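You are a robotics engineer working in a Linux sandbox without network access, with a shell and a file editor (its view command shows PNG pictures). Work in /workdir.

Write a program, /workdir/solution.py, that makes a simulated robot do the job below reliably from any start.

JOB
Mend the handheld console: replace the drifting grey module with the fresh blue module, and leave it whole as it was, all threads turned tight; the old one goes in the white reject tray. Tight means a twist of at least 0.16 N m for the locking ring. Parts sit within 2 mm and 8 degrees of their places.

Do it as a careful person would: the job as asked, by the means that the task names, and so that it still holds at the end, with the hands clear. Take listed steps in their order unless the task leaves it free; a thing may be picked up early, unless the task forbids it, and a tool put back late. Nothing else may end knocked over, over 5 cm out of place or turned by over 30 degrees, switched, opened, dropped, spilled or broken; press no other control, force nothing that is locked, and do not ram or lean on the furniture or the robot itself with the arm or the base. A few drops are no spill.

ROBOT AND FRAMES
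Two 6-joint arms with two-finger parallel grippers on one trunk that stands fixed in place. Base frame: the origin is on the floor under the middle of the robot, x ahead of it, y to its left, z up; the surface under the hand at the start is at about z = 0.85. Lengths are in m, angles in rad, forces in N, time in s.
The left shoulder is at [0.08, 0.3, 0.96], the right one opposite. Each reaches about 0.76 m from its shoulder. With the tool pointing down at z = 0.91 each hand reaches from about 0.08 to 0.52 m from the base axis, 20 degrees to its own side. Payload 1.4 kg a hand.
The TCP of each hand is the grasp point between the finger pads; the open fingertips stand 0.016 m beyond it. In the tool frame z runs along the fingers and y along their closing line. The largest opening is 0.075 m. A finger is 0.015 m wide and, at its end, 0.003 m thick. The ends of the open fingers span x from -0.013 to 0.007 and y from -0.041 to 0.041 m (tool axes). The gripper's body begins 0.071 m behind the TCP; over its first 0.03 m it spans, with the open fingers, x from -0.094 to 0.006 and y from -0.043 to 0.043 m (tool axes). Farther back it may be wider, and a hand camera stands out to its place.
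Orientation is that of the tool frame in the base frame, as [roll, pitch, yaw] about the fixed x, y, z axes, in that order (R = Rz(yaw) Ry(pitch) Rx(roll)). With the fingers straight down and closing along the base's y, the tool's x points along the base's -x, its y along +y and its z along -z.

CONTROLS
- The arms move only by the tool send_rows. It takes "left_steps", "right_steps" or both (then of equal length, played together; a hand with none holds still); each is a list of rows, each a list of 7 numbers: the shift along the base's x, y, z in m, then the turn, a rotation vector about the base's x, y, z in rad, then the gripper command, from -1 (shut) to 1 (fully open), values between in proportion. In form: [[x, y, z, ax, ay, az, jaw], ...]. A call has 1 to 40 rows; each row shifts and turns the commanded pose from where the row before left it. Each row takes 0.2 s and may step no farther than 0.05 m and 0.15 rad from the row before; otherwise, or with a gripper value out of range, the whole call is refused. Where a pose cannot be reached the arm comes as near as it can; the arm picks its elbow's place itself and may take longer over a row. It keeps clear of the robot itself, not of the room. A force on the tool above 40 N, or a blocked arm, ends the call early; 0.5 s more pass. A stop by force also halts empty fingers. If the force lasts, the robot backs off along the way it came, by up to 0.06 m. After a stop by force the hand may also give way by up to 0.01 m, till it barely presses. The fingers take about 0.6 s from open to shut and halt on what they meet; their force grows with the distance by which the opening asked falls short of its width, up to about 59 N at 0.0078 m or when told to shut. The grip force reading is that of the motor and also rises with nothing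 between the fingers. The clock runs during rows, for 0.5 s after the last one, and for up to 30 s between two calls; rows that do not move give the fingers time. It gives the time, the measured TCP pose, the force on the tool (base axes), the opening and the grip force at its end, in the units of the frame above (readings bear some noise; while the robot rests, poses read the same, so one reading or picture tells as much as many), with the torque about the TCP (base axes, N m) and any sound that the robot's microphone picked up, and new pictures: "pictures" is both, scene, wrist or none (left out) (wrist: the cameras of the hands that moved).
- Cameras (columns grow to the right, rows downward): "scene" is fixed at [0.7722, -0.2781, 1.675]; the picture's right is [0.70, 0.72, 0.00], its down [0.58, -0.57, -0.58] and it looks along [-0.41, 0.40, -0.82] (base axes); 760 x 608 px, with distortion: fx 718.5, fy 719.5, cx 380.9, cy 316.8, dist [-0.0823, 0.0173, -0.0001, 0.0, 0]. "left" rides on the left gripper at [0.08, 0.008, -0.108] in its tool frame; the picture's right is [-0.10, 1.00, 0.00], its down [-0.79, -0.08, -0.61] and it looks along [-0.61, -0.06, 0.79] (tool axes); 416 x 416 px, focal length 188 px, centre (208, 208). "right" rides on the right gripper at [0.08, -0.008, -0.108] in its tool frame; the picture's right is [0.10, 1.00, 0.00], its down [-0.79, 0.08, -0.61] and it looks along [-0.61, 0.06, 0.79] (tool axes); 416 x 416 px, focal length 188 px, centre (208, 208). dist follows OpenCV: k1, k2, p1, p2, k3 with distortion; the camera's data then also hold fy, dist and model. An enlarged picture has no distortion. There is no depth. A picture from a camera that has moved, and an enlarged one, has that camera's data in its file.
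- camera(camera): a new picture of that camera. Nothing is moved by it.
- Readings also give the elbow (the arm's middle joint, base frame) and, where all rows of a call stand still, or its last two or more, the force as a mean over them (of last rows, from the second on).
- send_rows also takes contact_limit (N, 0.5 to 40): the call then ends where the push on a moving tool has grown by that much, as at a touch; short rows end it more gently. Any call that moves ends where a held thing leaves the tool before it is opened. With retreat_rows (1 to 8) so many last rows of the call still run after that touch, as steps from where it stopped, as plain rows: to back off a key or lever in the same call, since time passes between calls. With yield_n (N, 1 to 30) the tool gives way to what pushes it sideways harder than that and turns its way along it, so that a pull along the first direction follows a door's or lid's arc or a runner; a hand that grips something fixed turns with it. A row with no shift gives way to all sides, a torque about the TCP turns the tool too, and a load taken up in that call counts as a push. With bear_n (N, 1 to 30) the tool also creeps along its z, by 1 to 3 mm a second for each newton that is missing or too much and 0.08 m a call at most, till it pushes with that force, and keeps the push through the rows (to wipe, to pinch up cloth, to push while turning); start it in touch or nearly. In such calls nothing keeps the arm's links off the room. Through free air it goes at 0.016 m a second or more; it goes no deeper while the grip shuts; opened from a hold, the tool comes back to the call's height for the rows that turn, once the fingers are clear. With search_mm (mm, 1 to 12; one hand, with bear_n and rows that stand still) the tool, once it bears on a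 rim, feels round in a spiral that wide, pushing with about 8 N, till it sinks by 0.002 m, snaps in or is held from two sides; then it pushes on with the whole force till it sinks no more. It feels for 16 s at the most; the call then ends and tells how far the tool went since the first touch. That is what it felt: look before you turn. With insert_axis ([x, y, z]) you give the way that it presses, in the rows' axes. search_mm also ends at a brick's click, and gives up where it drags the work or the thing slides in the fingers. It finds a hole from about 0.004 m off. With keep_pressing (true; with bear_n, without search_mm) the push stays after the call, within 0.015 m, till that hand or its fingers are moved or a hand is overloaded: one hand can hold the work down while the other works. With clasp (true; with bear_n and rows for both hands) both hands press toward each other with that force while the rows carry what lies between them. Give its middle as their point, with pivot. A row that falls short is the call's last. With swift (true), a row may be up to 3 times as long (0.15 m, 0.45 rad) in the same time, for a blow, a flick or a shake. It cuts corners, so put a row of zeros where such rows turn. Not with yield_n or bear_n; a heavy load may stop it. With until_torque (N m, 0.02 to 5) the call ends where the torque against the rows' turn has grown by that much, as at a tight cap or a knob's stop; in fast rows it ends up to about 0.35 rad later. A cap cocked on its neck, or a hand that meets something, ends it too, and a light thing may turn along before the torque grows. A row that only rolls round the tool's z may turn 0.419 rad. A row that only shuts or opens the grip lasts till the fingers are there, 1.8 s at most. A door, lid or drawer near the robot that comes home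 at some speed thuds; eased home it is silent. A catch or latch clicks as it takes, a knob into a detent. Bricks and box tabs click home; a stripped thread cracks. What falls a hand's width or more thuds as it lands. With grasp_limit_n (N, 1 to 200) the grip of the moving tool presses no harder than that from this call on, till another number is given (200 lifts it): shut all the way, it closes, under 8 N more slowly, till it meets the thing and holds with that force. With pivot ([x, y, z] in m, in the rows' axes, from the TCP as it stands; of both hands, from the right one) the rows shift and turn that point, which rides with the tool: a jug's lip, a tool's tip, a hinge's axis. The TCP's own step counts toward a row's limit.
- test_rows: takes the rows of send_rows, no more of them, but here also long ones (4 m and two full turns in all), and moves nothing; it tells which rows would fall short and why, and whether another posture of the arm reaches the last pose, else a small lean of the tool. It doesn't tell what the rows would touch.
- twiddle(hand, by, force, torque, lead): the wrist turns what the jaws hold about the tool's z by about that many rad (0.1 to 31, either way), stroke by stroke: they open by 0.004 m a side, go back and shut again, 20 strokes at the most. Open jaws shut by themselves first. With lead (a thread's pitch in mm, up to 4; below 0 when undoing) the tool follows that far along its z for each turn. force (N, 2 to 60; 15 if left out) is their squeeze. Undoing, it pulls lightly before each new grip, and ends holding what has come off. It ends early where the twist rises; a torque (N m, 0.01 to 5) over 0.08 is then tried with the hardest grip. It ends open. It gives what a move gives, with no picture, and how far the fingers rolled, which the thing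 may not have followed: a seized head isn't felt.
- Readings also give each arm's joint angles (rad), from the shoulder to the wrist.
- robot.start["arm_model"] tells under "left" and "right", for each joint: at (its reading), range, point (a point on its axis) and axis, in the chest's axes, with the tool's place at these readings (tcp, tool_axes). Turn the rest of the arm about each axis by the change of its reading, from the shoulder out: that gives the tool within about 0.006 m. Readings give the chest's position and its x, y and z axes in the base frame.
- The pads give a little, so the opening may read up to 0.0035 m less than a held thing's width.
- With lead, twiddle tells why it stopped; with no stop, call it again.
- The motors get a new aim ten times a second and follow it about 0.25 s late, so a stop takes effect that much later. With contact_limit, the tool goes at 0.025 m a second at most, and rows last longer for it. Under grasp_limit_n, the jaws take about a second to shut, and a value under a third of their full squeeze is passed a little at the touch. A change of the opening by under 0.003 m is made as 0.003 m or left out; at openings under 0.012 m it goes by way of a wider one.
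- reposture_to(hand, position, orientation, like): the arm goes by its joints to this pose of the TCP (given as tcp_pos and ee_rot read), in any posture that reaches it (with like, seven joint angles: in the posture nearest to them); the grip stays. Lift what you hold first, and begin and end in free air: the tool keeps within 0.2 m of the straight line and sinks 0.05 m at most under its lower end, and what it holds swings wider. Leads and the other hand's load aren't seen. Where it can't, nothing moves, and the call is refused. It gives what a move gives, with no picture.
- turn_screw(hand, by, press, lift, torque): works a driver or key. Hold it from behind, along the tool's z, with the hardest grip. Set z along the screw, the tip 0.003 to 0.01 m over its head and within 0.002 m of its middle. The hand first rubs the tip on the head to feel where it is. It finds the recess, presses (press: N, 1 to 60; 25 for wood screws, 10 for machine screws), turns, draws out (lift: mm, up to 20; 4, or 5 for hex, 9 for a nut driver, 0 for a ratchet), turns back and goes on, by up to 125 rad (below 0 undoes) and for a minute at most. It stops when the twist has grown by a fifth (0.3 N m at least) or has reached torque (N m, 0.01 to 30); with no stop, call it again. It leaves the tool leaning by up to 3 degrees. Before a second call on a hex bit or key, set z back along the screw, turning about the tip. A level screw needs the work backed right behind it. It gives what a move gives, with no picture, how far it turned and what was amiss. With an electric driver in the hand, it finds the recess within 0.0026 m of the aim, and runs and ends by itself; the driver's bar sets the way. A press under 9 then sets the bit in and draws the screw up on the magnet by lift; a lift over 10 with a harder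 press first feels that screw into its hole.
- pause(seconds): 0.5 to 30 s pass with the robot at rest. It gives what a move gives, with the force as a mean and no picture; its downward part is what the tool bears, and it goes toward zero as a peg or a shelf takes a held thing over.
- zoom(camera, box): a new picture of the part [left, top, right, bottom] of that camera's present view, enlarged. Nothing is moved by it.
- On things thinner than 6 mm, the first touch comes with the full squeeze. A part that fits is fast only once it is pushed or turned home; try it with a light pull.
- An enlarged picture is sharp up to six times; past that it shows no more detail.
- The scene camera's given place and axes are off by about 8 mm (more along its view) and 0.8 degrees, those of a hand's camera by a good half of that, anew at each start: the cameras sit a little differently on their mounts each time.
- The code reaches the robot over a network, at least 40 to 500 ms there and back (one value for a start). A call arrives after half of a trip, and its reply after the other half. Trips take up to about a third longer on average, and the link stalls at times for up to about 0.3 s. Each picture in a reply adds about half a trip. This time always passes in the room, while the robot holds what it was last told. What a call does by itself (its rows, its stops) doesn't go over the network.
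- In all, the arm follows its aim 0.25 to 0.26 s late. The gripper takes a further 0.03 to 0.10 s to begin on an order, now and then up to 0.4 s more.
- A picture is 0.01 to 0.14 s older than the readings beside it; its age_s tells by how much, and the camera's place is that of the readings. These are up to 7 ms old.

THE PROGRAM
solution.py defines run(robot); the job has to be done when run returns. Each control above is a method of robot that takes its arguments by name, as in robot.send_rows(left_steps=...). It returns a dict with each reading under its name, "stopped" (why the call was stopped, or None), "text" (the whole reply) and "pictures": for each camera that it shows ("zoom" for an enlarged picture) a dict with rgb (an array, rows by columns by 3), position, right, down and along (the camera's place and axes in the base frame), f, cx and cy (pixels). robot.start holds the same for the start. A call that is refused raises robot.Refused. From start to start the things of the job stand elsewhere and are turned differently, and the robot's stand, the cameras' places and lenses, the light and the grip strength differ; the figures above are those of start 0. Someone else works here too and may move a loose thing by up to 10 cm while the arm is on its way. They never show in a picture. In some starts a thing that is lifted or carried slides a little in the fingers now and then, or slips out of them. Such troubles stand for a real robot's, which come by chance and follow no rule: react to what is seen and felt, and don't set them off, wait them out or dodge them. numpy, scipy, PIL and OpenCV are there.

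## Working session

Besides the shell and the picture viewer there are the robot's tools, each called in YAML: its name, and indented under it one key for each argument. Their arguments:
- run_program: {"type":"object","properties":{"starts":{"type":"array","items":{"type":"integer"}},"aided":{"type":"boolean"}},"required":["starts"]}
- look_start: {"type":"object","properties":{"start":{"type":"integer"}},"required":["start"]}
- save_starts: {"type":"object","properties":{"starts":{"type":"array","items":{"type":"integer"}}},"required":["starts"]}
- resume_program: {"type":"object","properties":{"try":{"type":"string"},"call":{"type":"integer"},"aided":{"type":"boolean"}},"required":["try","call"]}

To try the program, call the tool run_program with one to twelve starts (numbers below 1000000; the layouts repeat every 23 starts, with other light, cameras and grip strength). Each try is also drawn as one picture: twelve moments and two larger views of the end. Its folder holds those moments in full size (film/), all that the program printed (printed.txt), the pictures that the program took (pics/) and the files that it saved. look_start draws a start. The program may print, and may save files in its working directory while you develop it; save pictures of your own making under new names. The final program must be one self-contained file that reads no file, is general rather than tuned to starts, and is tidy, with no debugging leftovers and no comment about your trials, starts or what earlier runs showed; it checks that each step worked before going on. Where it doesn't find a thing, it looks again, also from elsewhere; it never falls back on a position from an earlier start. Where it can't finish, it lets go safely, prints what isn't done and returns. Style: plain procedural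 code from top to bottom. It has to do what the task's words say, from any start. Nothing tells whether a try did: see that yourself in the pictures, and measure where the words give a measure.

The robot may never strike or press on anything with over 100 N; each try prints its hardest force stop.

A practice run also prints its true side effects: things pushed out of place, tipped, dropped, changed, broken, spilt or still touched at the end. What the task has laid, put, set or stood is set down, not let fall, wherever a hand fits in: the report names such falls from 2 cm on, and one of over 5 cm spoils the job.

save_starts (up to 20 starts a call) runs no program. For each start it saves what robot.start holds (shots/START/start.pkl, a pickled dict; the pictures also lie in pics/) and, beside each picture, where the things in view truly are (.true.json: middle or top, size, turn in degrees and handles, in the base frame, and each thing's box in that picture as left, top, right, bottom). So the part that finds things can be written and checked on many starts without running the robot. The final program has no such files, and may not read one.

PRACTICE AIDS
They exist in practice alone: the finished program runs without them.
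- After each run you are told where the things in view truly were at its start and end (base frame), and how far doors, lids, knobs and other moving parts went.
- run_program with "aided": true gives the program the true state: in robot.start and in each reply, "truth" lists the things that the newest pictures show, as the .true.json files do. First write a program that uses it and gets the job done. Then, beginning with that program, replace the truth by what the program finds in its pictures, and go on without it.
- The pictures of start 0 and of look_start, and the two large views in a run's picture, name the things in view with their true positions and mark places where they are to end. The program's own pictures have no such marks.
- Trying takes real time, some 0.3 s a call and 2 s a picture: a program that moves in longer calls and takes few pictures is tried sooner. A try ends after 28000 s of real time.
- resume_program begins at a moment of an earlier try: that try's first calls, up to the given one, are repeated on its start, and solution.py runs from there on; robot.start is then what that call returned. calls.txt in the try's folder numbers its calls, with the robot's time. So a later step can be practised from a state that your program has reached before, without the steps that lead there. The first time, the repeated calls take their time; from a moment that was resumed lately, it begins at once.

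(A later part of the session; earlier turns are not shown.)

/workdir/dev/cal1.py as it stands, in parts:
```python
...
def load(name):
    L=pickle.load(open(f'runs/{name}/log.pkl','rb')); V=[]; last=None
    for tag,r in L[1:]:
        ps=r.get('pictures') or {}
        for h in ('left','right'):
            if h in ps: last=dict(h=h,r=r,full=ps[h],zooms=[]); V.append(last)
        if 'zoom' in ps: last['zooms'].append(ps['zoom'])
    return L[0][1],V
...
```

```bash
cd /workdir && cat dev/src/10_geom.py dev/src/20_solids.py dev/src/25_parts.py dev/src/30_fit.py; cat /tmp/t.py; cat dev/w.py
```

```text
"""Replace the drifting joystick module of a handheld console.

Both arms are first calibrated on the console through their hand cameras, by fitting the outlines of simple solids
to enlarged pictures. The right hand then holds the console down while the left takes off thumb cap, grip cover,
locking ring and grey module. The grey module goes into the reject tray, and the left hand fits the blue one and puts
the other parts back. A step that goes wrong raises Trouble, and is tried again after a new look.
"""
from itertools import product

import cv2
import numpy as np
from scipy.ndimage import map_coordinates
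from scipy.optimize import least_squares
from scipy.spatial import ConvexHull
from scipy.spatial.transform import Rotation

MM = 0.001
DEG = np.pi / 180
UP = np.array([0.0, 0.0, 1.0])
inv = np.linalg.inv
norm = np.linalg.norm


# ---------------------------------------------------------------- poses (4 x 4 matrices)

def rotmat(vector):
    return cv2.Rodrigues(np.array(vector, float))[0]


def rotvec(matrix):
    return Rotation.from_matrix(matrix[:3, :3]).as_rotvec()


def euler(way, tilt, spin=0):
    """The turn that spins a thing about its own z and then tilts that axis toward a way, all in degrees."""
    return Rotation.from_euler("ZYZ", [way, tilt, spin], degrees=True).as_matrix()


def frame(place=(0, 0, 0), turn=(0, 0, 0)):
    pose = np.eye(4)
    pose[:3, :3] = turn if np.ndim(turn) == 2 else rotmat(turn)
    pose[:3, 3] = place
    return pose


def apply(pose, points):
    return np.asarray(points) @ pose[:3, :3].T + pose[:3, 3]


def nudge(pose, step):
    """The pose shifted by step[:3] and turned about its own origin by step[3:], in outer axes."""
    return frame(pose[:3, 3] + step[:3], rotmat(step[3:]) @ pose[:3, :3])


def gap(pose, goal):
    """The step that nudges pose onto goal."""
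    return np.r_[goal[:3, 3] - pose[:3, 3], rotvec(goal[:3, :3] @ pose[:3, :3].T)]


def shifted(pose, shift):
    return frame(pose[:3, 3] + shift, pose[:3, :3])


def above(pose, height):
    return shifted(pose, UP * height)


def wrap(angle):
    return (angle + np.pi) % (2 * np.pi) - np.pi


def yaw_of(pose):
    return np.arctan2(pose[1, 0] - pose[0, 1], pose[0, 0] + pose[1, 1])


def tilt_of(pose):
    return np.arccos(np.clip(pose[2, 2], -1, 1))


def upright(pose, z=None):
    return frame([pose[0, 3], pose[1, 3], pose[2, 3] if z is None else z], UP * yaw_of(pose))


# ---------------------------------------------------------------- shapes: convex solids, in mm

def rect(x0, x1, y0, y1):
    return [(x0, y0), (x1, y0), (x1, y1), (x0, y1)]


def circle(radius, x=0.0, y=0.0, count=36):
    angles = np.arange(count) * 2 * np.pi / count
    return np.c_[x + radius * np.cos(angles), y + radius * np.sin(angles)]


def grip_outline(x, half, y0, y1, radius):
    """The outline of the console's grip: square on the screen's side, rounded on the other."""
    angles = np.linspace(0, np.pi / 2, 6)
    arc = np.c_[half - radius + radius * np.cos(angles), y1 - radius + radius * np.sin(angles)]
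    return np.vstack([[(-half, y0), (half, y0)], arc, arc[::-1] * [-1, 1]]) + [x, 0]


def hull(colour, points):
    points = np.asarray(points, float) * MM
    planes = np.unique(ConvexHull(points).equations.round(7), axis=0)
    return {"colour": colour, "points": points, "planes": planes}


def solid(colour, *levels):
    """The hull of outlines, each followed by the heights at which it lies."""
    return hull(colour, [(x, y, z) for outline, *heights in levels for z in heights for x, y in outline])


def placed(pose, shape, colour=None):
    result = []
    for piece in shape:
        normals = piece["planes"][:, :3] @ pose[:3, :3].T
        result.append({"colour": colour or piece["colour"], "points": apply(pose, piece["points"]),
                       "planes": np.c_[normals, piece["planes"][:, 3] - normals @ pose[:3, 3]]})
    return result


# Each part has its origin at the middle of its underside, on the axis of the stick. Its axes are those of the
# console: x away from the player, y toward the grip with the drifting stick, z up.

def module_shape(plastic):
    plate = [(-10.35, -12.85), (4.45, -12.85), (10.35, -6.95), (10.35, 10.85), (-10.35, 10.85)]
    return [solid(plastic, (plate, 0, 3.15)),
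            solid("grey", (rect(-6.5, 6.5, -6.5, 6.5), 3.15, 13.9)),
            solid(plastic, (rect(-4.5, 4.5, 6.5, 9.2), 3.85, 11.15), (rect(-2.2, 2.2, 6.5, 9.2), 13.4)),
            solid(plastic, (rect(6.5, 9.2, -4.5, 4.5), 3.85, 11.15), (rect(6.5, 9.2, -2.2, 2.2), 13.4)),
            solid("metal", (rect(-4, 4, -11.45, -6.5), 3.15, 5.15)),
            solid("metal", (rect(-3.25, 3.25, -11.25, -6.5), 5.15, 8.4)),
            solid("grey", (circle(1.73, count=16), 13.9, 21), (circle(1.05, count=16), 21.7)),
            solid("dark", (circle(4.6, count=24), 13.9, 13.95))]


HUES = ("orange", "gold", "green", "blue", "white")
CAP, COVER, RING, OLD, NEW = "thumb cap", "grip cover", "locking ring", "grey module", "blue module"
SHAPES = {
    CAP: [solid("dark", (circle(9.1), 12.1, 18), (circle(10), 13.8, 16.9)), solid("dark", (circle(4.45), 0, 12.1))],
    COVER: [solid("orange", (grip_outline(-12, 50, -26.66, 27, 17.6), 0, 19.3),
                  (grip_outline(-12, 49, -25.66, 26, 16.6), 20.3)),
            solid("dark", (rect(-49.6, -26.4, -3.6, 3.6), 20.3, 21.9)),
            solid("dark", (rect(-41.6, -34.4, -11.6, 11.6), 20.3, 21.9)),
            solid("white", (rect(13.8, 32.1, -21.1, 13.1), 20.3, 20.35)),
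            solid("mask", (circle(8.5, count=12), 20.3, 20.35))],
    RING: [solid("gold", (circle(22.35), 0, 13.4), (circle(21.55), 15.7)), solid("dark", (circle(6.45), 15.7, 15.75))],
    OLD: module_shape("pale"),
    NEW: module_shape("blue"),
}
SEATS = {name: frame([0, 0, 14.3 * MM if name == CAP else 0]) for name in SHAPES}
POCKET = [(-10.75, -13.25), (4.7, -13.25), (10.75, -7.2), (10.75, 11.25), (-10.75, 11.25)]
SCREEN = [solid("metal", (rect(-62, 38, -155, -27), -14, 3))]
SOCKET = SCREEN + [solid("green", (grip_outline(-12.2, 44.75, -21.7, 21.7, 11.5), -0.05, 0)),
                   solid("metal", (circle(19.15), 0, 4.85)),
                   solid("mask", (POCKET, 4.85, 4.9)),
                   solid("metal", (rect(32.35, 36, -24, 7), 0, 3.6)),
                   solid("metal", (rect(-60, -56.45, -24, 7), 0, 3.6)),
                   solid("metal", (rect(-42, -26, 21.55, 25), 0, 3.6))]
LEFT_GRIP = (SCREEN + SHAPES[COVER][:-1] + placed(SEATS[CAP], SHAPES[CAP])
             + [solid("dark", (circle(7.4), 20.3, 20.35))])
RIGHT_STICK = frame([0, -182 * MM, 0])
RIGHT_GRIP = placed(inv(RIGHT_STICK), SCREEN) + [
    solid("orange", (grip_outline(-12, 50, -26.8, 27, 17.6) * [1, -1], -1.2, 18.5),
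          (grip_outline(-12, 48.2, -25, 25.2, 15.8) * [1, -1], 20.3)),
    solid("dark", (circle(9.85), 27.6, 30.9)),
    solid("dark", (circle(6.8, count=24), 20.3), (circle(4.4, count=24), 27.6)),
    *(solid("dark", (circle(4.5, x + row, y, 16), 20.3, 21.9))
      for x, y in ((-46, 13), (-43, 0), (-38, -13)) for row in (0, 14))]
BODY = [solid("metal", (rect(-62, 38, -209, 27), -14, 0))] + placed(RIGHT_STICK, RIGHT_GRIP)
HAND = np.array([(80, 0, -108), *((x, y, -71) for x in (-94, 6) for y in (-43, 43))]) * MM   # camera and housing
FINGERTIP = np.array([(x, thickness, z) for x0, x1, thickness, z in ((-8, 4, 3, 16), (-17, 5, 5, 5), (-25, 5, 7, -6))
                      for x in np.linspace(x0, x1, 3)]) * MM
FINGER = [hull("mask", [(x, y, z) for x0, x1, thickness, z in levels for x in (x0, x1) for y in (-0.5, thickness)])
          for levels in ([(-9, 5, 4, 17), (-26, 6, 8, -6)], [(-26, 6, 8, -6), (-34, 9, 21, -40)])]

# ---------------------------------------------------------------- fitting shapes to pictures

def hollows(image, focal):
    """By how much each pixel lies below its surroundings on every side."""
    image, half = cv2.GaussianBlur(image, (0, 0), focal / 150), int(focal / 12)
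    bars = [cv2.line(np.zeros((2 * half + 1,) * 2, np.uint8), (half - x, half - y), (half + x, half + y), 1)
            for x, y in np.round(circle(half, count=16)[:8]).astype(int).tolist()]
    return np.min([cv2.morphologyEx(image, cv2.MORPH_CLOSE, bar) for bar in bars], axis=0) - image


def colour_map(picture, colour):
    """How much each pixel looks like the colour: about 1 for yes and 0 for no."""
    if colour not in picture:
        red, green, blue = np.moveaxis(picture["smooth"], 2, 0)
        total = red + green + blue + 40
        if colour == "orange":
            value = (red - blue) / total * 3.2 - 0.25
        elif colour == "gold":
            value = (np.minimum(red, 1.3 * green) - blue) / total * 3.0 - 0.2
        elif colour == "green":
            value = (green - np.maximum(red, 0.8 * blue)) / total * 5.0
        elif colour == "blue":
            value = (blue - np.maximum(red, 0.8 * green)) / total * 4.0
        elif colour == "white":
            value = np.minimum(blue, red) / 170
        elif colour == "rubber":
            value = np.clip(np.minimum(2 - (np.maximum(green, blue) - red) / total * 20, 4 - total / 130), 0, 1)
        elif colour == "spot":
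            value = np.maximum(1.8 * hollows(np.log(red + 10), picture["f"]),
                               0.7 * hollows(-np.log(red + 10), picture["f"]))
        else:
            value = np.zeros_like(red)
        picture[colour] = np.clip(value, -0.1, 1.2)
    return picture[colour]


def project(picture, points):
    local = apply(inv(picture["pose"]), points)
    return local[..., :2] / np.maximum(local[..., 2:], 0.01) * picture["f"] + picture["centre"]


def rays(picture, pixels):
    """Directions through pixels, scaled to unit depth."""
    flat = (np.asarray(pixels) - picture["centre"]) / picture["f"]
    return np.concatenate([flat, np.ones_like(flat[..., :1])], -1) @ picture["pose"][:3, :3].T


def on_level(picture, pixel, z):
    ray = rays(picture, pixel)
    return picture["pose"][:3, 3] + ray * (z - picture["pose"][2, 3]) / min(ray[2], -1e-3)


def first_hit(picture, pixels, scene):
    """For each pixel, the number of the nearest solid (-1 for none) and its depth."""
    origin, directions = picture["pose"][:3, 3], rays(picture, pixels)
    which, depth = np.full(len(pixels), -1), np.full(len(pixels), np.inf)
    for number, piece in enumerate(scene):
        rate = directions @ piece["planes"][:, :3].T + 1e-12
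        meets = -(piece["planes"][:, :3] @ origin + piece["planes"][:, 3]) / rate
        enter, leave = np.where(rate < 0, meets, 0).max(1), np.where(rate > 0, meets, np.inf).min(1)
        hit = (enter < leave) & (enter > 0) & (enter < depth)
        which[hit], depth[hit] = number, enter[hit]
    return which, depth


def outline_samples(picture, piece):
    """Evenly spaced places on a solid's outline: the two corners, the share between them, pixel and normal."""
    corners = project(picture, piece["points"])
    first = cv2.convexHull(corners.astype(np.float32), returnPoints=False)[:, 0]
    second = np.roll(first, -1)
    sides = corners[second] - corners[first]
    lengths = norm(sides, axis=1) + 1e-9
    ends = np.r_[0, np.cumsum(lengths)]
    at = np.arange(2.0, ends[-1], max(4.0, ends[-1] / 400))
    side = np.searchsorted(ends, at, "right") - 1
    share = (at - ends[side]) / lengths[side]
    pixels = corners[first[side]] + sides[side] * share[:, None]
    normals = sides[side][:, ::-1] * [1, -1] / lengths[side, None]
    depth = np.maximum(apply(inv(picture["pose"]), piece["points"])[:, 2], 0.01)
    near, far = depth[first[side]], depth[second[side]]
    share = share * near / (share * near + (1 - share) * far)
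    inside = ((pixels > 3) & (pixels < np.array(picture["smooth"].shape[1::-1]) - 3)).all(1)
    inside &= np.minimum(near, far) > 0.01
    return first[side][inside], second[side][inside], share[inside], pixels[inside], normals[inside]


def sample(image, pixels):
    return map_coordinates(image, [pixels[..., 1] - 0.5, pixels[..., 0] - 0.5], order=1, mode="nearest")


def nearest_edge(picture, pixels, normals, inner, outer, width):
    """Along each normal, the offset and the strength of the best step from colour inner to colour outer."""
    offsets = np.arange(-np.ceil(width) - 3, np.ceil(width) + 3.1, 0.5)
    along = normals[:, ::-1] * [-1, 1]
    grid = (pixels[:, None, None] + offsets[:, None, None] * normals[:, None, None]
            + np.array([-1.5, 0, 1.5])[:, None] * along[:, None, None])
    rgb = np.stack([sample(picture["smooth"][..., c], grid).mean(2) for c in range(3)], -1)
    if inner in HUES or outer in HUES:
        profile = sample(colour_map(picture, inner) - colour_map(picture, outer), grid).mean(2)
        step = profile[:, 3:-7] - profile[:, 7:-3]
    else:
        step = norm(rgb[:, 3:-7] - rgb[:, 7:-3], axis=2) / (rgb[:, 5:-5].mean(2) + 40)
    peak = (step[:, 1:-1] >= step[:, :-2]) & (step[:, 1:-1] > step[:, 2:])
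    worth = peak * np.clip(step[:, 1:-1], 0, 0.4) * np.exp(-0.7 * (offsets[6:-6] / width) ** 2)
    rows, best = np.arange(len(pixels)), worth.argmax(1)
    window = rgb[rows[:, None], best[:, None] + np.arange(1, 12)]
    change = window[:, 0] - window[:, -1]
    share = np.einsum("nkc,nc->nk", window - window[:, -1:], change) / ((change ** 2).sum(1)[:, None] + 1e-6)
    offset = offsets[best + 6] + np.clip(0.5 * np.clip(share, 0, 1).sum(1) - 2.75, -1.5, 1.5)
    strength = np.where(worth.max(1) > 0, step[rows, best + 1], 0)
    if (inner, outer) == ("dark", "plain"):   # even a faint edge counts, but only with black rubber inside it
        strength *= 2 * sample(colour_map(picture, "rubber"), pixels + (offset[:, None] - 3) * normals)
    return offset, strength


def visible_outlines(picture, pose, shape, others):
    """The outlines of the shape's solids that the camera sees, grouped by the colours on their two sides. Each
    row of a group holds: solid, two corners, the share between them, pixel (2) and normal (2)."""
    scene = placed(pose, shape) + list(others)
    colours = np.array([piece["colour"] for piece in scene] + ["plain"])
    groups = []
    for number, piece in enumerate(scene[:len(shape)]):
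        if piece["colour"] == "mask":
            continue
        first, second, share, pixels, normals = outline_samples(picture, piece)
        points = piece["points"][first] * (1 - share[:, None]) + piece["points"][second] * share[:, None]
        depth = apply(inv(picture["pose"]), points)[:, 2]
        front, _ = first_hit(picture, pixels - normals, scene)
        behind, behind_depth = first_hit(picture, pixels + 1.5 * normals, scene)
        seen = (front == number) & (behind_depth > depth - 0.5 * MM - 4 * depth / picture["f"])
        rows = np.c_[np.full(len(first), number), first, second, share, pixels, normals]
        for outer in sorted(set(colours[behind[seen]]) - {piece["colour"], "mask"}):
            if piece["colour"] != "metal" or outer in HUES:
                groups.append((piece["colour"], outer, rows[seen & (colours[behind] == outer)]))
    return groups


def find_edges(picture, pose, shape, others, width):
    """The rows of the visible outlines, with the pixel of the edge found and how far it can be trusted."""
    found = [np.zeros((0, 9))]
    for inner, outer, rows in visible_outlines(picture, pose, shape, others):
        offset, strength = nearest_edge(picture, rows[:, 4:6], rows[:, 6:8], inner, outer, width)
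        rows[:, 4:6] += offset[:, None] * rows[:, 6:8]
        found.append(np.c_[rows, np.clip((strength - 0.04) / 0.1, 0, 1)])
    return np.vstack(found)


def edge_points(shape, edges):
    start = np.cumsum([0] + [len(piece["points"]) for piece in shape])[edges[:, 0].astype(int)]
    points = np.vstack([piece["points"] for piece in shape])
    return (points[start + edges[:, 1].astype(int)] * (1 - edges[:, 3:4])
            + points[start + edges[:, 2].astype(int)] * edges[:, 3:4])


def fit(picture, shape, guess, spread, others, span=3 * MM):
    """Refine a pose, known to within spread (three shifts, three turns), until the shape's outlines lie on edges
    up to span away in the picture. Gives the pose and the share of the outline that matches."""
    pose, stiffness = guess, np.diag(1 / np.asarray(spread, float) ** 2)
    scale = picture["f"] / norm(guess[:3, 3] - picture["pose"][:3, 3])
    for stage in (1, 0.7, 0.45, 0.25, 0.12, 0, 0):
        width = max(stage * span * scale, 2.0)
        edges = find_edges(picture, pose, shape, others, width)
        if len(edges) < 12:
            return guess, 0.0
        pixels, normals, trust = edges[:, 4:6], edges[:, 6:8], edges[:, 8]
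        for strictness in (0.7, 0.5, 0.35):
            points = apply(pose, edge_points(shape, edges))
            local = apply(inv(picture["pose"]), points)
            miss = ((pixels - project(picture, points)) * normals).sum(1)
            slope = np.c_[normals, -(local[:, :2] * normals).sum(1) / local[:, 2]] * picture["f"] / local[:, 2:]
            slope = slope @ picture["pose"][:3, :3].T
            slope = np.c_[slope, np.cross(points - pose[:3, 3], slope)]
            soft = max(strictness * width, 1.0)
            weighted = slope.T * (trust / (1 + (miss / soft) ** 2) ** 2 / (2 * soft) ** 2)
            step = np.linalg.solve(weighted @ slope + stiffness, weighted @ miss + stiffness @ gap(pose, guess))
            pose = nudge(pose, step)
    return pose, np.sum((trust > 0.3) & (np.abs(miss) < 1.5)) / max(len(edges), 40)


def edge_map(picture, inner, outer, octant):
    """How much each pixel looks like an edge from colour inner to colour outer that faces the given way."""
    key = (inner, outer, octant) if inner in HUES or outer in HUES else ("any", octant % 8)
    if key not in picture:
        x, y = np.cos(octant * np.pi / 8), np.sin(octant * np.pi / 8)
        image = picture["smooth"] if key[0] == "any" else colour_map(picture, outer) - colour_map(picture, inner)
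        slope_x, slope_y = (cv2.Sobel(image, cv2.CV_32F, i, 1 - i) / 4 for i in (1, 0))
        across, along = x * slope_x + y * slope_y, x * slope_y - y * slope_x
        if key[0] == "any":
            step = (norm(across, axis=2) - norm(along, axis=2)) / (image.mean(2) + 40)
        else:
            step = across - np.abs(along)
        value = step / (np.abs(step) + 0.15) * (step > 0.02)
        picture[key] = cv2.GaussianBlur(value.astype(np.float32), (0, 0), 0.7)
    return picture[key]


def slide(picture, pose, shape, others, span):
    """Shift a pose across the picture, by up to span, to where its outlines match best. Gives score and pose."""
    origin = project(picture, pose[:3, 3])
    pad = int(span * picture["f"] / norm(pose[:3, 3] - picture["pose"][:3, 3])) + 1
    height, width = picture["smooth"].shape[:2]
    total, count = np.zeros((2 * pad + 1, 2 * pad + 1), np.float32), 8
    for inner, outer, rows in visible_outlines(picture, pose, shape, others):
        octants = np.round(np.arctan2(rows[:, 7], rows[:, 6]) * 8 / np.pi).astype(int) % 16
        for (x, y), octant in zip(rows[:, 4:6].astype(int), octants):
            left, right, top, low = max(x - pad, 0), min(x + pad + 1, width), max(y - pad, 0), min(y + pad + 1, height)
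            total[top - y + pad:low - y + pad, left - x + pad:right - x + pad] += edge_map(
                picture, inner, outer, octant)[top:low, left:right]
        count += len(rows)
    row, column = np.unravel_index(total.argmax(), total.shape)
    place = on_level(picture, origin + [column - pad, row - pad], pose[2, 3])
    return total.max() / count, frame(place, pose[:3, :3])


def recognise(picture, shape, guesses, spread, others=(), span=15 * MM):
    """The best fit of a shape from several rough poses. Gives the pose and the share of outline that matches."""
    size = np.ptp(np.vstack([piece["points"] for piece in shape if piece["colour"] != "mask"]), axis=0).max()
    ratio = min(1.0, 64 * norm(guesses[0][:3, 3] - picture["pose"][:3, 3]) / (min(size, 0.06) * picture["f"]))
    small = {"smooth": cv2.resize(picture["smooth"], None, fx=ratio, fy=ratio, interpolation=cv2.INTER_AREA),
             "pose": picture["pose"], "f": picture["f"] * ratio, "centre": picture["centre"] * ratio}
    ranked = sorted((slide(small, guess, shape, others, span) for guess in guesses), key=lambda x: -x[0])
    fits = []
    for _, pose in ranked[:4 + len(ranked) // 60]:
        pose = slide(small, pose, shape, others, size / 8)[1]
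        fits.append(fit(picture, shape, pose, spread, others, min(size / 12, 5 * MM)))
    return max(fits, key=lambda x: x[1])


exec(open("/workdir/dev/w.py").read())
rows = []
for f in sorted(glob.glob("/workdir/runs/0[456]*/wide/*.pkl")):
    if int(f.split("/")[-3][:3]) < 47: continue
    d = pickle.load(open(f, "rb"))
    if d["arm"] is None or not d["truth"] or "console" not in d["places"]: continue
    pic = d["pic"]; pic["smooth"] = pic["smooth"].astype(np.float32)
    T = {t["name"]: t for t in d["truth"] if "centre" in t}
    if "handheld console" in T: off = d["places"]["console"][:2, 3] - np.array(T["handheld console"]["centre"][:2]) - [0.012, 0.091]
    else: off = np.zeros(2)
    red, green, blue = np.moveaxis(pic["smooth"], 2, 0)
    mask = colour_map(pic, "white") > 0.75
    found = set()
    for spot, sides, outline in patches(pic, mask, TABLE + 0.005):
        if not (0.05 < sides[0] and sides[1] < 0.16): continue
        poly = cv2.fillConvexPoly(np.zeros(red.shape, np.uint8), outline, 1)
        inside = cv2.erode(poly, np.ones((5, 5))) > 0
        if inside.sum() < 200: continue
        kind = "other"
        for n in ("white reject tray", "spares tray", "repair ticket"):
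            if n in T and norm(spot[:2] - off - T[n]["centre"][:2]) < 0.035: kind = n
        found.add(kind)
        flat = np.float32([on_level(pic, p + 0.5, TABLE + 0.005)[:2] / MM for p in outline])
        fill = cv2.contourArea(flat) * MM * MM / (sides[0] * sides[1])
        redness = red[inside] / (green[inside] + 1)
        rows.append((kind, f[14:-4], d["arm"]["name"], *sides, inside.sum(), mask[inside].mean(), fill, np.median(blue[inside] / (red[inside] + 1)), np.median(blue[inside]), np.percentile(redness, 99.5) - np.median(redness), *spot[:2]))
pickle.dump(rows, open("/tmp/trays.pkl", "wb"))
for kind in ("white reject tray", "spares tray", "repair ticket", "other"):
    for big in (True, False):
        a = np.array([r[3:] for r in rows if r[0] == kind and (r[5] > 1000) == big], float)
        if len(a):
            print(kind, "big" if big else "small", len(a))
            for name, col in zip("s0 s1 px solid fill b/r blue letter".split(), a.T): print("   %6s" % name, np.percentile(col, [0, 1, 5, 50, 95, 99, 100]))
import pickle,cv2,numpy as np,glob,sys,os
src=''.join(open(f).read() for f in sorted(glob.glob('/workdir/dev/src/*.py')))
exec(src)
np.set_printoptions(precision=3,suppress=True,linewidth=200)
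def wide(run,n):
    d=pickle.load(open(f'/workdir/runs/{run}/wide/{n:03d}.pkl','rb')) if isinstance(n,int) else pickle.load(open(n,'rb'))
    d['pic']['smooth']=d['pic']['smooth'].astype(np.float32)
    places.clear(); places.update(d['places'])
    return d['arm'],d['pic'],d['truth']
```

```bash
cd /workdir && cat > /tmp/t2.py <<'E'
import pickle, numpy as np
np.set_printoptions(precision=3,suppress=True,linewidth=200)
rows=pickle.load(open('/tmp/trays.pkl','rb'))
print(len(rows))
def ok(r):
    s0,s1,px,solid,fill=r[3:8]
    return 0.08<s0 and s1<0.12 and fill>0.85 and solid>0.8 and px>200
import collections
print(collections.Counter((r[0],r[2],ok(r)) for r in rows))
for r in rows:
    if r[0] in('other','repair ticket') and ok(r): print(r[:3],np.array(r[3:]))
print('white rejected, big, right arm')
n=0
for r in rows:
    if r[0]=='white reject tray' and not ok(r) and r[5]>3000 and r[2]=='right':
        n+=1
        if n<40: print(r[:3],np.array(r[3:]))
print(n)
E
python3 /tmp/t2.py
```

```text
3301
Counter({('spares tray', 'left', np.True_): 672, ('repair ticket', 'left', np.False_): 576, ('other', 'left', np.False_): 509, ('white reject tray', 'right', np.True_): 391, ('other', 'right', np.False_): 309, ('spares tray', 'left', np.False_): 231, ('white reject tray', 'left', np.True_): 169, ('other', 'left', np.True_): 91, ('white reject tray', 'left', np.False_): 90, ('spares tray', 'right', np.False_): 90, ('spares tray', 'right', np.True_): 78, ('other', 'right', np.True_): 75, ('repair ticket', 'right', np.False_): 8, ('white reject tray', 'right', np.False_): 8, ('repair ticket', 'left', np.True_): 4})
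('other', '048_start36/wide/050', 'left') [  0.084   0.103 399.      0.992   0.862   1.393 226.      0.082   0.744   0.501]
('other', '050_start9/wide/197', 'left') [  0.081   0.095 465.      1.      0.891   0.907 230.625   0.018   0.558   0.383]
('repair ticket', '057_start0/wide/402', 'left') [  0.08    0.09  363.      1.      0.852   0.994 254.25    0.02    0.568   0.432]
('repair ticket', '057_start0/wide/498', 'left') [  0.08    0.089 362.      1.      0.859   0.995 254.5     0.02    0.569   0.432]
('repair ticket', '057_start0/wide/594', 'left') [  0.082   0.084 344.      1.      0.851   0.949 242.5     0.019   0.569   0.432]
('repair ticket', '057_start0/wide/788', 'left') [  0.081   0.082 331.      1.      0.851   0.97  248.125   0.031   0.569   0.43 ]
('other', '058_start4/wide/181', 'left') [   0.09     0.1   8844.       0.891    0.947    0.69   144.125    0.032    0.457    0.352]
('other', '058_start4/wide/192', 'left') [   0.095    0.106 1568.       1.       0.971    0.903  221.625    0.133    0.452   -0.094]
('other', '058_start4/wide/204', 'left') [   0.089    0.1   2711.       0.971    0.897    0.684  147.       0.015    0.457    0.351]
('other', '058_start4/wide/225', 'right') [   0.093    0.106 3014.       1.       0.982    0.936  238.75     0.156    0.449   -0.089]
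('other', '058_start4/wide/237', 'right') [    0.091     0.101 11129.        1.        0.894     0.958   244.        0.276     0.451    -0.09 ]
('other', '058_start4/wide/247', 'left') [   0.09     0.1   9778.       0.87     0.928    0.696  141.125    0.028    0.457    0.352]
('other', '058_start4/wide/258', 'right') [   0.093    0.105 2889.       0.999    0.957    0.934  225.75     0.117    0.447   -0.091]
('other', '058_start4/wide/267', 'left') [  0.097   0.109 717.      1.      0.926   0.923 235.375   0.096   0.451  -0.092]
('other', '058_start4/wide/267', 'left') [   0.089    0.1   2002.       0.99     0.984    0.694  165.5      0.038    0.457    0.348]
('other', '058_start4/wide/281', 'right') [   0.092    0.107 1961.       0.96     0.979    0.896  227.375    0.151    0.449   -0.086]
('other', '058_start4/wide/295', 'left') [   0.09     0.101 8905.       0.953    0.987    0.692  158.625    0.032    0.457    0.352]
('other', '058_start4/wide/305', 'left') [   0.094    0.105 1509.       1.       0.975    0.902  207.25     0.144    0.452   -0.093]
('other', '058_start4/wide/317', 'left') [   0.089    0.099 2709.       0.955    0.872    0.685  143.125    0.018    0.457    0.352]
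('other', '058_start4/wide/339', 'right') [   0.092    0.105 2935.       1.       0.982    0.932  237.375    0.135    0.448   -0.087]
('other', '058_start4/wide/352', 'right') [    0.091     0.101 10792.        0.998     0.883     0.917   215.25      0.316     0.45     -0.089]
('other', '058_start4/wide/361', 'left') [    0.09      0.1   10092.        0.913     0.981     0.697   148.75      0.026     0.457     0.351]
('other', '058_start4/wide/372', 'right') [   0.092    0.105 2893.       0.999    0.967    0.934  223.25     0.117    0.447   -0.091]
('other', '058_start4/wide/381', 'left') [  0.095   0.107 701.      1.      0.935   0.909 211.75    0.11    0.451  -0.091]
('other', '058_start4/wide/381', 'left') [   0.088    0.098 1929.       0.965    0.966    0.691  148.375    0.033    0.457    0.35 ]
('other', '058_start4/wide/395', 'right') [   0.092    0.108 2030.       0.969    0.976    0.937  237.875    0.181    0.45    -0.086]
('other', '058_start4/wide/409', 'left') [   0.09     0.101 8898.       0.958    0.987    0.693  160.25     0.027    0.457    0.352]
('other', '058_start4/wide/420', 'left') [   0.095    0.105 1590.       1.       0.975    0.901  217.25     0.14     0.452   -0.094]
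('other', '058_start4/wide/433', 'left') [   0.089    0.1   2689.       0.971    0.886    0.684  147.375    0.017    0.457    0.351]
('other', '058_start4/wide/454', 'right') [   0.092    0.105 2985.       1.       0.982    0.91   230.625    0.141    0.449   -0.089]
('other', '058_start4/wide/467', 'right') [    0.091     0.102 11275.        1.        0.909     0.947   241.25      0.282     0.451    -0.089]
('other', '058_start4/wide/477', 'left') [   0.09     0.1   9924.       0.928    0.985    0.697  150.75     0.025    0.458    0.351]
('other', '058_start4/wide/489', 'right') [   0.096    0.106 3001.       1.       0.961    0.972  247.875    0.08     0.448   -0.092]
('other', '058_start4/wide/498', 'left') [  0.097   0.108 718.      1.      0.932   0.91  221.312   0.103   0.45   -0.093]
('other', '058_start4/wide/498', 'left') [   0.089    0.1   1972.       0.986    0.983    0.692  154.875    0.038    0.457    0.348]
('other', '058_start4/wide/510', 'right') [   0.092    0.108 2055.       0.975    0.985    0.878  218.125    0.143    0.45    -0.086]
('other', '058_start4/wide/524', 'left') [   0.09     0.1   8646.       0.937    0.966    0.691  149.375    0.03     0.457    0.351]
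('other', '058_start4/wide/536', 'left') [   0.096    0.108 1647.       1.       0.974    0.943  240.875    0.143    0.452   -0.095]
('other', '058_start4/wide/548', 'left') [   0.089    0.1   2712.       0.968    0.904    0.684  148.375    0.018    0.457    0.351]
('other', '058_start4/wide/569', 'right') [   0.092    0.105 2988.       1.       0.984    0.911  224.875    0.169    0.449   -0.089]
('other', '058_start4/wide/582', 'right') [    0.091     0.101 10915.        1.        0.889     0.956   243.5       0.277     0.45     -0.088]
('other', '058_start4/wide/591', 'left') [    0.09      0.101 10219.        0.938     0.989     0.698   154.        0.025     0.458     0.351]
('other', '058_start4/wide/603', 'right') [   0.095    0.105 2954.       1.       0.966    0.935  236.5      0.098    0.447   -0.092]
('other', '058_start4/wide/612', 'left') [  0.095   0.107 690.      1.      0.933   0.909 209.062   0.12    0.451  -0.092]
('other', '058_start4/wide/612', 'left') [   0.086    0.092 1753.       0.969    0.968    0.69   145.875    0.028    0.453    0.349]
('other', '058_start4/wide/626', 'right') [   0.092    0.109 2011.       0.968    0.976    0.947  240.75     0.196    0.45    -0.086]
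('other', '058_start4/wide/640', 'left') [   0.09     0.101 8955.       0.962    0.985    0.693  164.25     0.029    0.457    0.351]
('other', '058_start4/wide/651', 'left') [   0.096    0.106 1565.       1.       0.975    0.904  227.       0.134    0.452   -0.093]
('other', '058_start4/wide/664', 'left') [   0.089    0.1   2669.       0.944    0.875    0.684  142.25     0.016    0.457    0.352]
('other', '058_start4/wide/686', 'right') [   0.092    0.105 2957.       1.       0.983    0.91   222.375    0.153    0.449   -0.089]
('other', '058_start4/wide/699', 'right') [    0.091     0.102 11120.        1.        0.892     0.982   250.125     0.261     0.451    -0.089]
('other', '058_start4/wide/708', 'left') [    0.09      0.101 10235.        0.901     0.987     0.697   147.25      0.024     0.457     0.352]
('other', '058_start4/wide/720', 'right') [   0.097    0.105 2942.       1.       0.966    0.969  246.875    0.087    0.447   -0.092]
('other', '058_start4/wide/729', 'left') [  0.096   0.109 704.      1.      0.927   0.921 234.75    0.096   0.451  -0.092]
('other', '058_start4/wide/729', 'left') [   0.089    0.1   1944.       0.988    0.983    0.694  165.       0.041    0.457    0.349]
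('other', '058_start4/wide/742', 'right') [   0.092    0.108 1976.       0.971    0.976    0.898  228.5      0.2      0.45    -0.086]
('other', '058_start4/wide/756', 'left') [   0.09     0.101 8923.       0.943    0.987    0.692  154.625    0.031    0.457    0.352]
('other', '058_start4/wide/768', 'left') [   0.095    0.106 1561.       1.       0.975    0.903  222.375    0.15     0.451   -0.093]
('other', '058_start4/wide/780', 'left') [   0.089    0.1   2933.       0.917    0.969    0.684  145.625    0.019    0.457    0.352]
('other', '058_start4/wide/801', 'right') [   0.092    0.105 2987.       1.       0.981    0.959  244.375    0.141    0.447   -0.088]
('other', '058_start4/wide/814', 'right') [    0.091     0.101 10662.        1.        0.877     0.927   236.125     0.278     0.451    -0.088]
('other', '058_start4/wide/823', 'left') [    0.09      0.101 10348.        0.957     0.991     0.699   159.25      0.026     0.457     0.352]
('other', '058_start4/wide/833', 'right') [   0.095    0.105 2907.       1.       0.963    0.935  236.625    0.111    0.447   -0.093]
('other', '058_start4/wide/842', 'left') [  0.094   0.105 686.      1.      0.934   0.91  208.      0.122   0.452  -0.091]
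('other', '058_start4/wide/842', 'left') [   0.087    0.098 1840.       0.974    0.912    0.691  145.375    0.032    0.456    0.35 ]
('other', '058_start4/wide/855', 'right') [   0.092    0.107 1998.       0.967    0.976    0.879  218.75     0.167    0.449   -0.087]
('other', '058_start4/wide/869', 'left') [   0.09     0.101 8813.       0.946    0.974    0.692  153.25     0.028    0.457    0.352]
('other', '058_start4/wide/880', 'left') [   0.095    0.105 1551.       1.       0.977    0.902  210.25     0.159    0.452   -0.093]
('other', '058_start4/wide/892', 'left') [   0.089    0.099 2714.       0.971    0.882    0.685  145.625    0.015    0.457    0.351]
('other', '058_start4/wide/913', 'right') [   0.092    0.105 3007.       1.       0.982    0.917  233.625    0.157    0.448   -0.088]
('other', '058_start4/wide/926', 'right') [    0.091     0.102 10930.        0.999     0.889     0.92    230.75      0.287     0.452    -0.089]
('other', '058_start4/wide/936', 'left') [   0.09     0.101 9592.       0.88     0.942    0.696  141.188    0.025    0.458    0.352]
('other', '058_start4/wide/948', 'right') [   0.095    0.106 2965.       1.       0.962    0.953  242.75     0.105    0.447   -0.092]
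('other', '058_start4/wide/957', 'left') [  0.096   0.107 696.      1.      0.922   0.908 218.875   0.103   0.452  -0.091]
('other', '058_start4/wide/957', 'left') [   0.088    0.099 1961.       0.98     0.979    0.693  153.875    0.035    0.456    0.349]
('other', '058_start4/wide/971', 'right') [   0.092    0.108 1976.       0.972    0.978    0.926  235.125    0.191    0.449   -0.086]
('other', '058_start42/wide/1023', 'right') [   0.092    0.106 2598.       1.       0.981    0.929  225.625    0.122    0.468   -0.125]
('other', '058_start42/wide/1037', 'right') [    0.091     0.102 10308.        1.        0.975     0.974   231.375     0.199     0.47     -0.127]
('other', '058_start42/wide/1048', 'left') [    0.09      0.1   10582.        0.865     0.988     0.657   140.25      0.02      0.468     0.342]
('other', '058_start42/wide/1061', 'right') [   0.093    0.106 2311.       1.       0.966    1.011  246.5      0.088    0.464   -0.131]
('other', '058_start42/wide/1071', 'left') [  0.1     0.112 700.      1.      0.942   0.991 252.75    0.03    0.47   -0.127]
('other', '058_start42/wide/1071', 'left') [   0.089    0.097 1912.       0.989    0.957    0.648  148.125    0.024    0.466    0.338]
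('other', '058_start42/wide/1085', 'right') [   0.093    0.107 1817.       0.998    0.946    0.942  230.375    0.082    0.47    -0.123]
('other', '058_start42/wide/1101', 'left') [   0.09     0.1   8629.       0.88     0.984    0.646  141.375    0.037    0.468    0.341]
('other', '058_start42/wide/1114', 'left') [   0.099    0.108 1387.       1.       0.973    0.985  251.75     0.076    0.473   -0.129]
('other', '058_start42/wide/1127', 'left') [   0.089    0.092 2759.       0.943    0.953    0.641  134.25     0.013    0.463    0.343]
('other', '058_start42/wide/1153', 'right') [   0.092    0.107 2559.       1.       0.981    0.945  241.25     0.105    0.468   -0.124]
('other', '058_start42/wide/1167', 'right') [    0.091     0.102 10155.        1.        0.981     0.976   221.625     0.2       0.47     -0.127]
('other', '058_start42/wide/1179', 'left') [    0.09      0.101 11064.        0.858     0.986     0.657   140.5       0.021     0.468     0.343]
('other', '058_start42/wide/1190', 'right') [   0.095    0.107 2380.       1.       0.963    0.995  254.       0.017    0.462   -0.13 ]
('other', '058_start42/wide/1200', 'left') [  0.099   0.11  679.      1.      0.936   0.966 246.625   0.065   0.469  -0.127]
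('other', '058_start42/wide/1200', 'left') [   0.088    0.091 1828.       0.99     0.96     0.648  142.875    0.018    0.463    0.339]
('other', '058_start42/wide/1214', 'right') [   0.093    0.109 1870.       0.999    0.943    0.947  240.875    0.088    0.47    -0.123]
('other', '058_start42/wide/325', 'left') [   0.084    0.092 6583.       0.982    0.932    0.646  135.375    0.015    0.472    0.338]
('other', '058_start42/wide/338', 'left') [   0.098    0.108 1371.       1.       0.96     0.966  246.5      0.105    0.471   -0.129]
('other', '058_start42/wide/351', 'left') [   0.089    0.1   2957.       0.966    0.939    0.642  138.75     0.012    0.468    0.342]
('other', '058_start42/wide/375', 'right') [   0.092    0.107 2573.       1.       0.979    0.926  235.625    0.122    0.469   -0.125]
('other', '058_start42/wide/389', 'right') [    0.092     0.103 10206.        1.        0.98      0.995   254.        0.102     0.471    -0.127]
('other', '058_start42/wide/412', 'right') [   0.092    0.106 2330.       1.       0.978    1.01   245.125    0.082    0.463   -0.131]
('other', '058_start42/wide/421', 'left') [  0.102   0.112 700.      1.      0.934   0.993 253.25    0.027   0.47   -0.128]
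('other', '058_start42/wide/421', 'left') [   0.089    0.098 1978.       0.99     0.978    0.65   155.75     0.025    0.466    0.338]
('other', '058_start42/wide/435', 'right') [   0.093    0.109 1861.       0.994    0.949    0.944  238.875    0.096    0.469   -0.123]
('other', '058_start42/wide/451', 'left') [   0.09     0.1   8644.       0.891    0.988    0.646  143.       0.039    0.468    0.34 ]
('other', '058_start42/wide/464', 'left') [   0.098    0.109 1396.       1.       0.972    0.99   252.625    0.081    0.473   -0.129]
('other', '058_start42/wide/503', 'right') [   0.092    0.107 2589.       1.       0.984    0.953  243.125    0.111    0.469   -0.124]
('other', '058_start42/wide/517', 'right') [    0.092     0.103 10266.        1.        0.977     0.978   240.5       0.191     0.47     -0.126]
('other', '058_start42/wide/530', 'left') [    0.089     0.1   10918.        0.822     0.987     0.656   135.875     0.022     0.468     0.343]
('other', '058_start42/wide/542', 'right') [   0.093    0.106 2330.       1.       0.967    1.01   239.125    0.088    0.463   -0.131]
('other', '058_start42/wide/551', 'left') [  0.101   0.112 678.      1.      0.91    0.993 253.5     0.033   0.471  -0.127]
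('other', '058_start42/wide/551', 'left') [   0.089    0.097 1964.       0.985    0.974    0.649  150.375    0.025    0.465    0.339]
('other', '058_start42/wide/565', 'right') [   0.093    0.107 1819.       0.998    0.945    0.942  225.375    0.089    0.469   -0.123]
('other', '058_start42/wide/581', 'left') [   0.089    0.1   8780.       0.878    0.99     0.646  141.       0.039    0.468    0.34 ]
('other', '058_start42/wide/594', 'left') [   0.098    0.108 1367.       1.       0.975    0.962  245.625    0.111    0.472   -0.13 ]
('other', '058_start42/wide/607', 'left') [   0.089    0.093 2864.       0.942    0.966    0.641  135.625    0.012    0.464    0.342]
('other', '058_start42/wide/632', 'right') [   0.092    0.107 2571.       1.       0.985    0.924  227.125    0.116    0.469   -0.124]
('other', '058_start42/wide/646', 'right') [    0.092     0.103 10190.        1.        0.98      0.976   240.        0.19      0.47     -0.126]
('other', '058_start42/wide/658', 'left') [   0.089    0.094 9183.       0.946    0.958    0.657  138.5      0.02     0.471    0.343]
('other', '058_start42/wide/671', 'right') [   0.093    0.107 2282.       1.       0.965    1.011  248.       0.096    0.464   -0.131]
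('other', '058_start42/wide/681', 'left') [  0.1     0.111 689.      1.      0.937   0.992 253.25    0.024   0.469  -0.125]
('other', '058_start42/wide/681', 'left') [   0.088    0.098 1965.       0.988    0.98     0.649  152.625    0.029    0.466    0.339]
('other', '058_start42/wide/695', 'right') [  0.082   0.097 245.      1.      0.919   0.674 153.125   0.038   0.466   0.34 ]
('other', '058_start42/wide/695', 'right') [   0.094    0.11  1893.       0.998    0.945    0.979  249.75     0.041    0.47    -0.124]
('other', '058_start42/wide/711', 'left') [   0.09     0.1   8734.       0.905    0.992    0.646  145.125    0.039    0.468    0.341]
('other', '058_start42/wide/724', 'left') [   0.099    0.109 1396.       1.       0.974    0.994  253.375    0.042    0.472   -0.13 ]
('other', '058_start42/wide/737', 'left') [   0.09     0.1   3064.       0.989    0.98     0.644  152.375    0.015    0.467    0.342]
('other', '058_start42/wide/762', 'right') [   0.092    0.107 2594.       1.       0.982    0.945  241.312    0.11     0.469   -0.126]
('other', '058_start42/wide/776', 'right') [    0.091     0.102 10126.        1.        0.981     0.974   228.625     0.198     0.471    -0.128]
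('other', '058_start42/wide/788', 'left') [    0.09      0.098 10058.        0.926     0.957     0.657   140.875     0.02      0.469     0.344]
('other', '058_start42/wide/800', 'right') [   0.094    0.107 2356.       1.       0.969    0.995  253.875    0.041    0.464   -0.13 ]
('other', '058_start42/wide/810', 'left') [  0.098   0.111 663.      1.      0.922   0.956 244.125   0.088   0.469  -0.126]
('other', '058_start42/wide/810', 'left') [   0.086    0.092 1727.       1.       0.952    0.647  141.       0.013    0.463    0.336]
('other', '058_start42/wide/824', 'right') [  0.085   0.096 243.      1.      0.891   0.673 150.25    0.028   0.465   0.342]
('other', '058_start42/wide/824', 'right') [   0.093    0.11  1897.       1.       0.942    0.967  246.5      0.061    0.469   -0.123]
('other', '058_start42/wide/840', 'left') [   0.089    0.1   8724.       0.861    0.989    0.646  139.188    0.039    0.468    0.341]
('other', '058_start42/wide/853', 'left') [   0.096    0.107 1334.       1.       0.976    0.927  236.75     0.115    0.472   -0.129]
('other', '058_start42/wide/866', 'left') [   0.089    0.093 2929.       0.962    0.971    0.642  138.75     0.012    0.464    0.342]
('other', '058_start42/wide/892', 'right') [   0.092    0.107 2546.       1.       0.978    0.927  227.       0.131    0.469   -0.124]
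('other', '058_start42/wide/906', 'right') [    0.092     0.103 10443.        1.        0.971     0.994   253.75      0.144     0.47     -0.126]
('other', '058_start42/wide/919', 'left') [   0.083    0.091 7569.       0.903    0.917    0.656  131.       0.013    0.472    0.347]
('other', '058_start42/wide/932', 'right') [   0.094    0.107 2317.       1.       0.968    0.995  253.875    0.041    0.464   -0.131]
('other', '058_start42/wide/942', 'left') [  0.1     0.11  677.      1.      0.925   0.955 243.5     0.068   0.469  -0.128]
('other', '058_start42/wide/942', 'left') [   0.086    0.091 1784.       0.993    0.962    0.647  140.5      0.016    0.463    0.338]
('other', '058_start42/wide/956', 'right') [   0.093    0.109 1823.       0.997    0.934    0.946  233.625    0.09     0.47    -0.125]
('other', '058_start42/wide/972', 'left') [   0.089    0.1   8519.       0.893    0.992    0.646  142.875    0.042    0.468    0.341]
('other', '058_start42/wide/985', 'left') [   0.099    0.11  1416.       1.       0.971    0.993  253.625    0.057    0.472   -0.129]
('other', '058_start42/wide/998', 'left') [   0.089    0.092 2800.       0.89     0.957    0.641  132.25     0.013    0.464    0.342]
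('other', '064_start72/wide/035', 'right') [   0.096    0.103 5515.       0.984    0.981    0.838  213.75     0.125    0.417    0.279]
('other', '064_start72/wide/191', 'right') [   0.092    0.104 8971.       0.958    0.862    0.971  247.125    0.232    0.413   -0.136]
('other', '064_start72/wide/191', 'right') [   0.093    0.102 2254.       0.987    0.905    0.727  181.       0.034    0.415    0.278]
('other', '064_start72/wide/198', 'right') [   0.093    0.102 2262.       0.988    0.914    0.726  176.25     0.029    0.416    0.279]
('other', '064_start72/wide/205', 'right') [   0.092    0.104 9066.       0.96     0.861    0.985  251.       0.23     0.413   -0.136]
('other', '064_start72/wide/205', 'right') [   0.092    0.102 2272.       0.985    0.921    0.729  184.5      0.037    0.415    0.277]
('other', '064_start72/wide/212', 'right') [   0.092    0.104 9078.       0.969    0.868    0.994  253.375    0.188    0.413   -0.136]
('other', '064_start72/wide/212', 'right') [   0.095    0.103 2305.       0.984    0.917    0.772  196.875    0.093    0.415    0.278]
('other', '064_start73/wide/035', 'right') [   0.089    0.102 3203.       0.951    0.942    0.675  139.125    0.01     0.451    0.33 ]
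('other', '064_start74/wide/032', 'left') [    0.091     0.102 10859.        0.986     0.933     0.766   191.375     0.051     0.407     0.226]
('other', '064_start74/wide/035', 'right') [   0.092    0.103 9670.       1.       0.947    1.007  252.375    0.212    0.406   -0.183]
('other', '064_start74/wide/042', 'right') [   0.092    0.103 9728.       1.       0.943    0.996  254.375    0.202    0.405   -0.183]
('other', '064_start74/wide/048', 'right') [   0.092    0.104 9879.       1.       0.94     0.996  254.75     0.194    0.406   -0.183]
('other', '064_start74/wide/054', 'right') [   0.092    0.104 9828.       1.       0.945    0.996  254.625    0.194    0.406   -0.183]
('other', '065_start72/wide/037', 'right') [   0.092    0.104 7957.       1.       0.985    0.995  253.75     0.137    0.417   -0.137]
('other', '065_start72/wide/073', 'left') [  0.081   0.084 411.      1.      0.852   1.026 254.      0.008   0.585   0.475]
('other', '065_start73/wide/037', 'right') [   0.09     0.104 4466.       1.       0.982    0.876  200.5      0.194    0.451   -0.089]
('other', '065_start73/wide/212', 'left') [   0.096    0.104 3637.       0.947    0.963    1.008  241.25     0.146    0.452   -0.091]
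('other', '065_start74/wide/037', 'right') [   0.093    0.103 1941.       0.999    0.983    0.79   182.5      0.021    0.406    0.233]
('other', '065_start74/wide/175', 'left') [    0.091     0.1   11183.        0.988     0.945     0.848   216.25      0.132     0.408     0.227]
('other', '065_start74/wide/186', 'left') [   0.091    0.102 9181.       0.979    0.99     0.774  194.125    0.073    0.406    0.227]
('other', '065_start74/wide/201', 'right') [    0.091     0.099 10269.        0.969     0.854     0.996   254.5       0.217     0.409    -0.183]
('other', '067_start95/wide/050', 'left') [  0.083   0.104 377.      0.984   0.851   1.517 232.25    0.056   0.695   0.499]
('other', '067_start95/wide/120', 'left') [  0.103   0.117 971.      0.829   0.871   1.009 147.375   1.86    0.689   0.239]
white rejected, big, right arm
('white reject tray', '050_start1/wide/291', 'right') [    0.092     0.104 10195.        1.        0.825     0.996   254.625     0.156     0.458    -0.182]
('white reject tray', '050_start1/wide/327', 'right') [    0.092     0.098 10112.        1.        0.81      0.996   254.75      0.113     0.46     -0.182]
('white reject tray', '054_start42/wide/480', 'right') [   0.082    0.091 9187.       0.919    0.806    0.914  217.375    0.258    0.479   -0.126]
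('white reject tray', '054_start42/wide/564', 'right') [   0.081    0.092 9192.       0.934    0.804    0.929  236.375    0.247    0.48    -0.126]
('white reject tray', '067_start100/wide/162', 'right') [   0.092    0.141 5602.       0.94     0.884    0.995  253.75     0.085    0.417   -0.087]
('white reject tray', '067_start100/wide/363', 'right') [   0.093    0.121 5369.       0.975    0.919    0.996  253.75     0.094    0.407   -0.087]
('white reject tray', '067_start92/wide/352', 'right') [   0.091    0.144 5583.       0.929    0.906    0.995  254.375    0.204    0.421   -0.185]
('white reject tray', '067_start92/wide/354', 'right') [   0.111    0.153 3493.       0.885    0.799    0.991  253.375    0.2      0.424   -0.174]
8
```

```bash
cd /workdir && cat /tmp/m.py; cat > /tmp/t3.py <<'E'
exec(open("/workdir/dev/w.py").read())
for run in ("067_start92","067_start94","067_start100"):
    out=[]
    for f in sorted(glob.glob(f"/workdir/runs/{run}/wide/*.pkl")):
        d = pickle.load(open(f, "rb"))
        out.append(f.split("/")[-1][:-4]+(d["arm"]["name"][0] if d["arm"] else "s"))
    print(run,out)
E
python3 /tmp/t3.py
```

```text
import cv2,numpy as np,sys
items=[a.split(':') for a in sys.argv[1:]]
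ims=[cv2.resize(cv2.imread(f'/workdir/runs/{r}/fits/{int(i):03d}.jpg'),(400,400)) for r,i in items]
cols=min(4,len(ims))
while len(ims)%cols: ims.append(ims[0]*0)
cv2.imwrite('/tmp/p.png',np.vstack([np.hstack(ims[i:i+cols]) for i in range(0,len(ims),cols)]))
067_start92 ['003s', '005l', '032l', '050l', '063l', '111l', '134r', '149r', '151s', '153l', '352r', '354r']
067_start94 ['003s', '005l', '032l', '050l', '063l', '112l', '136r', '138r', '140r', '142r', '144r', '149r', '151r', '154r', '159r', '162l', '166r', '171r', '173r', '176r', '181r', '184l', '188r', '193r', '195r', '198r', '203r', '206l', '210r', '215r', '217r', '220r', '225r', '228l', '232r', '237r', '239r', '242r']
067_start100 ['003s', '005l', '032l', '050l', '063l', '122l', '145r', '147r', '162r', '164r', '166s', '168l', '363r']
```

```bash
cd /workdir && cat > /tmp/mw.py <<'E'
import cv2,numpy as np,sys,pickle
ims=[]
for a in sys.argv[1:]:
    r,i=a.split(':')
    d=pickle.load(open(f'/workdir/runs/{r}/wide/{int(i):03d}.pkl','rb'))
    ims.append(cv2.resize(np.clip(d['pic']['smooth'].astype(np.float32),0,255).astype(np.uint8)[...,::-1],(400,400)))
cols=min(4,len(ims))
while len(ims)%cols: ims.append(ims[0]*0)
cv2.imwrite('/tmp/p.png',np.vstack([np.hstack(ims[i:i+cols]) for i in range(0,len(ims),cols)]))
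E
python3 /tmp/mw.py 067_start92:134 067_start92:149 067_start92:352 067_start92:354 067_start94:136 067_start94:138 067_start94:144 067_start100:162
```

```text
(no output)
```

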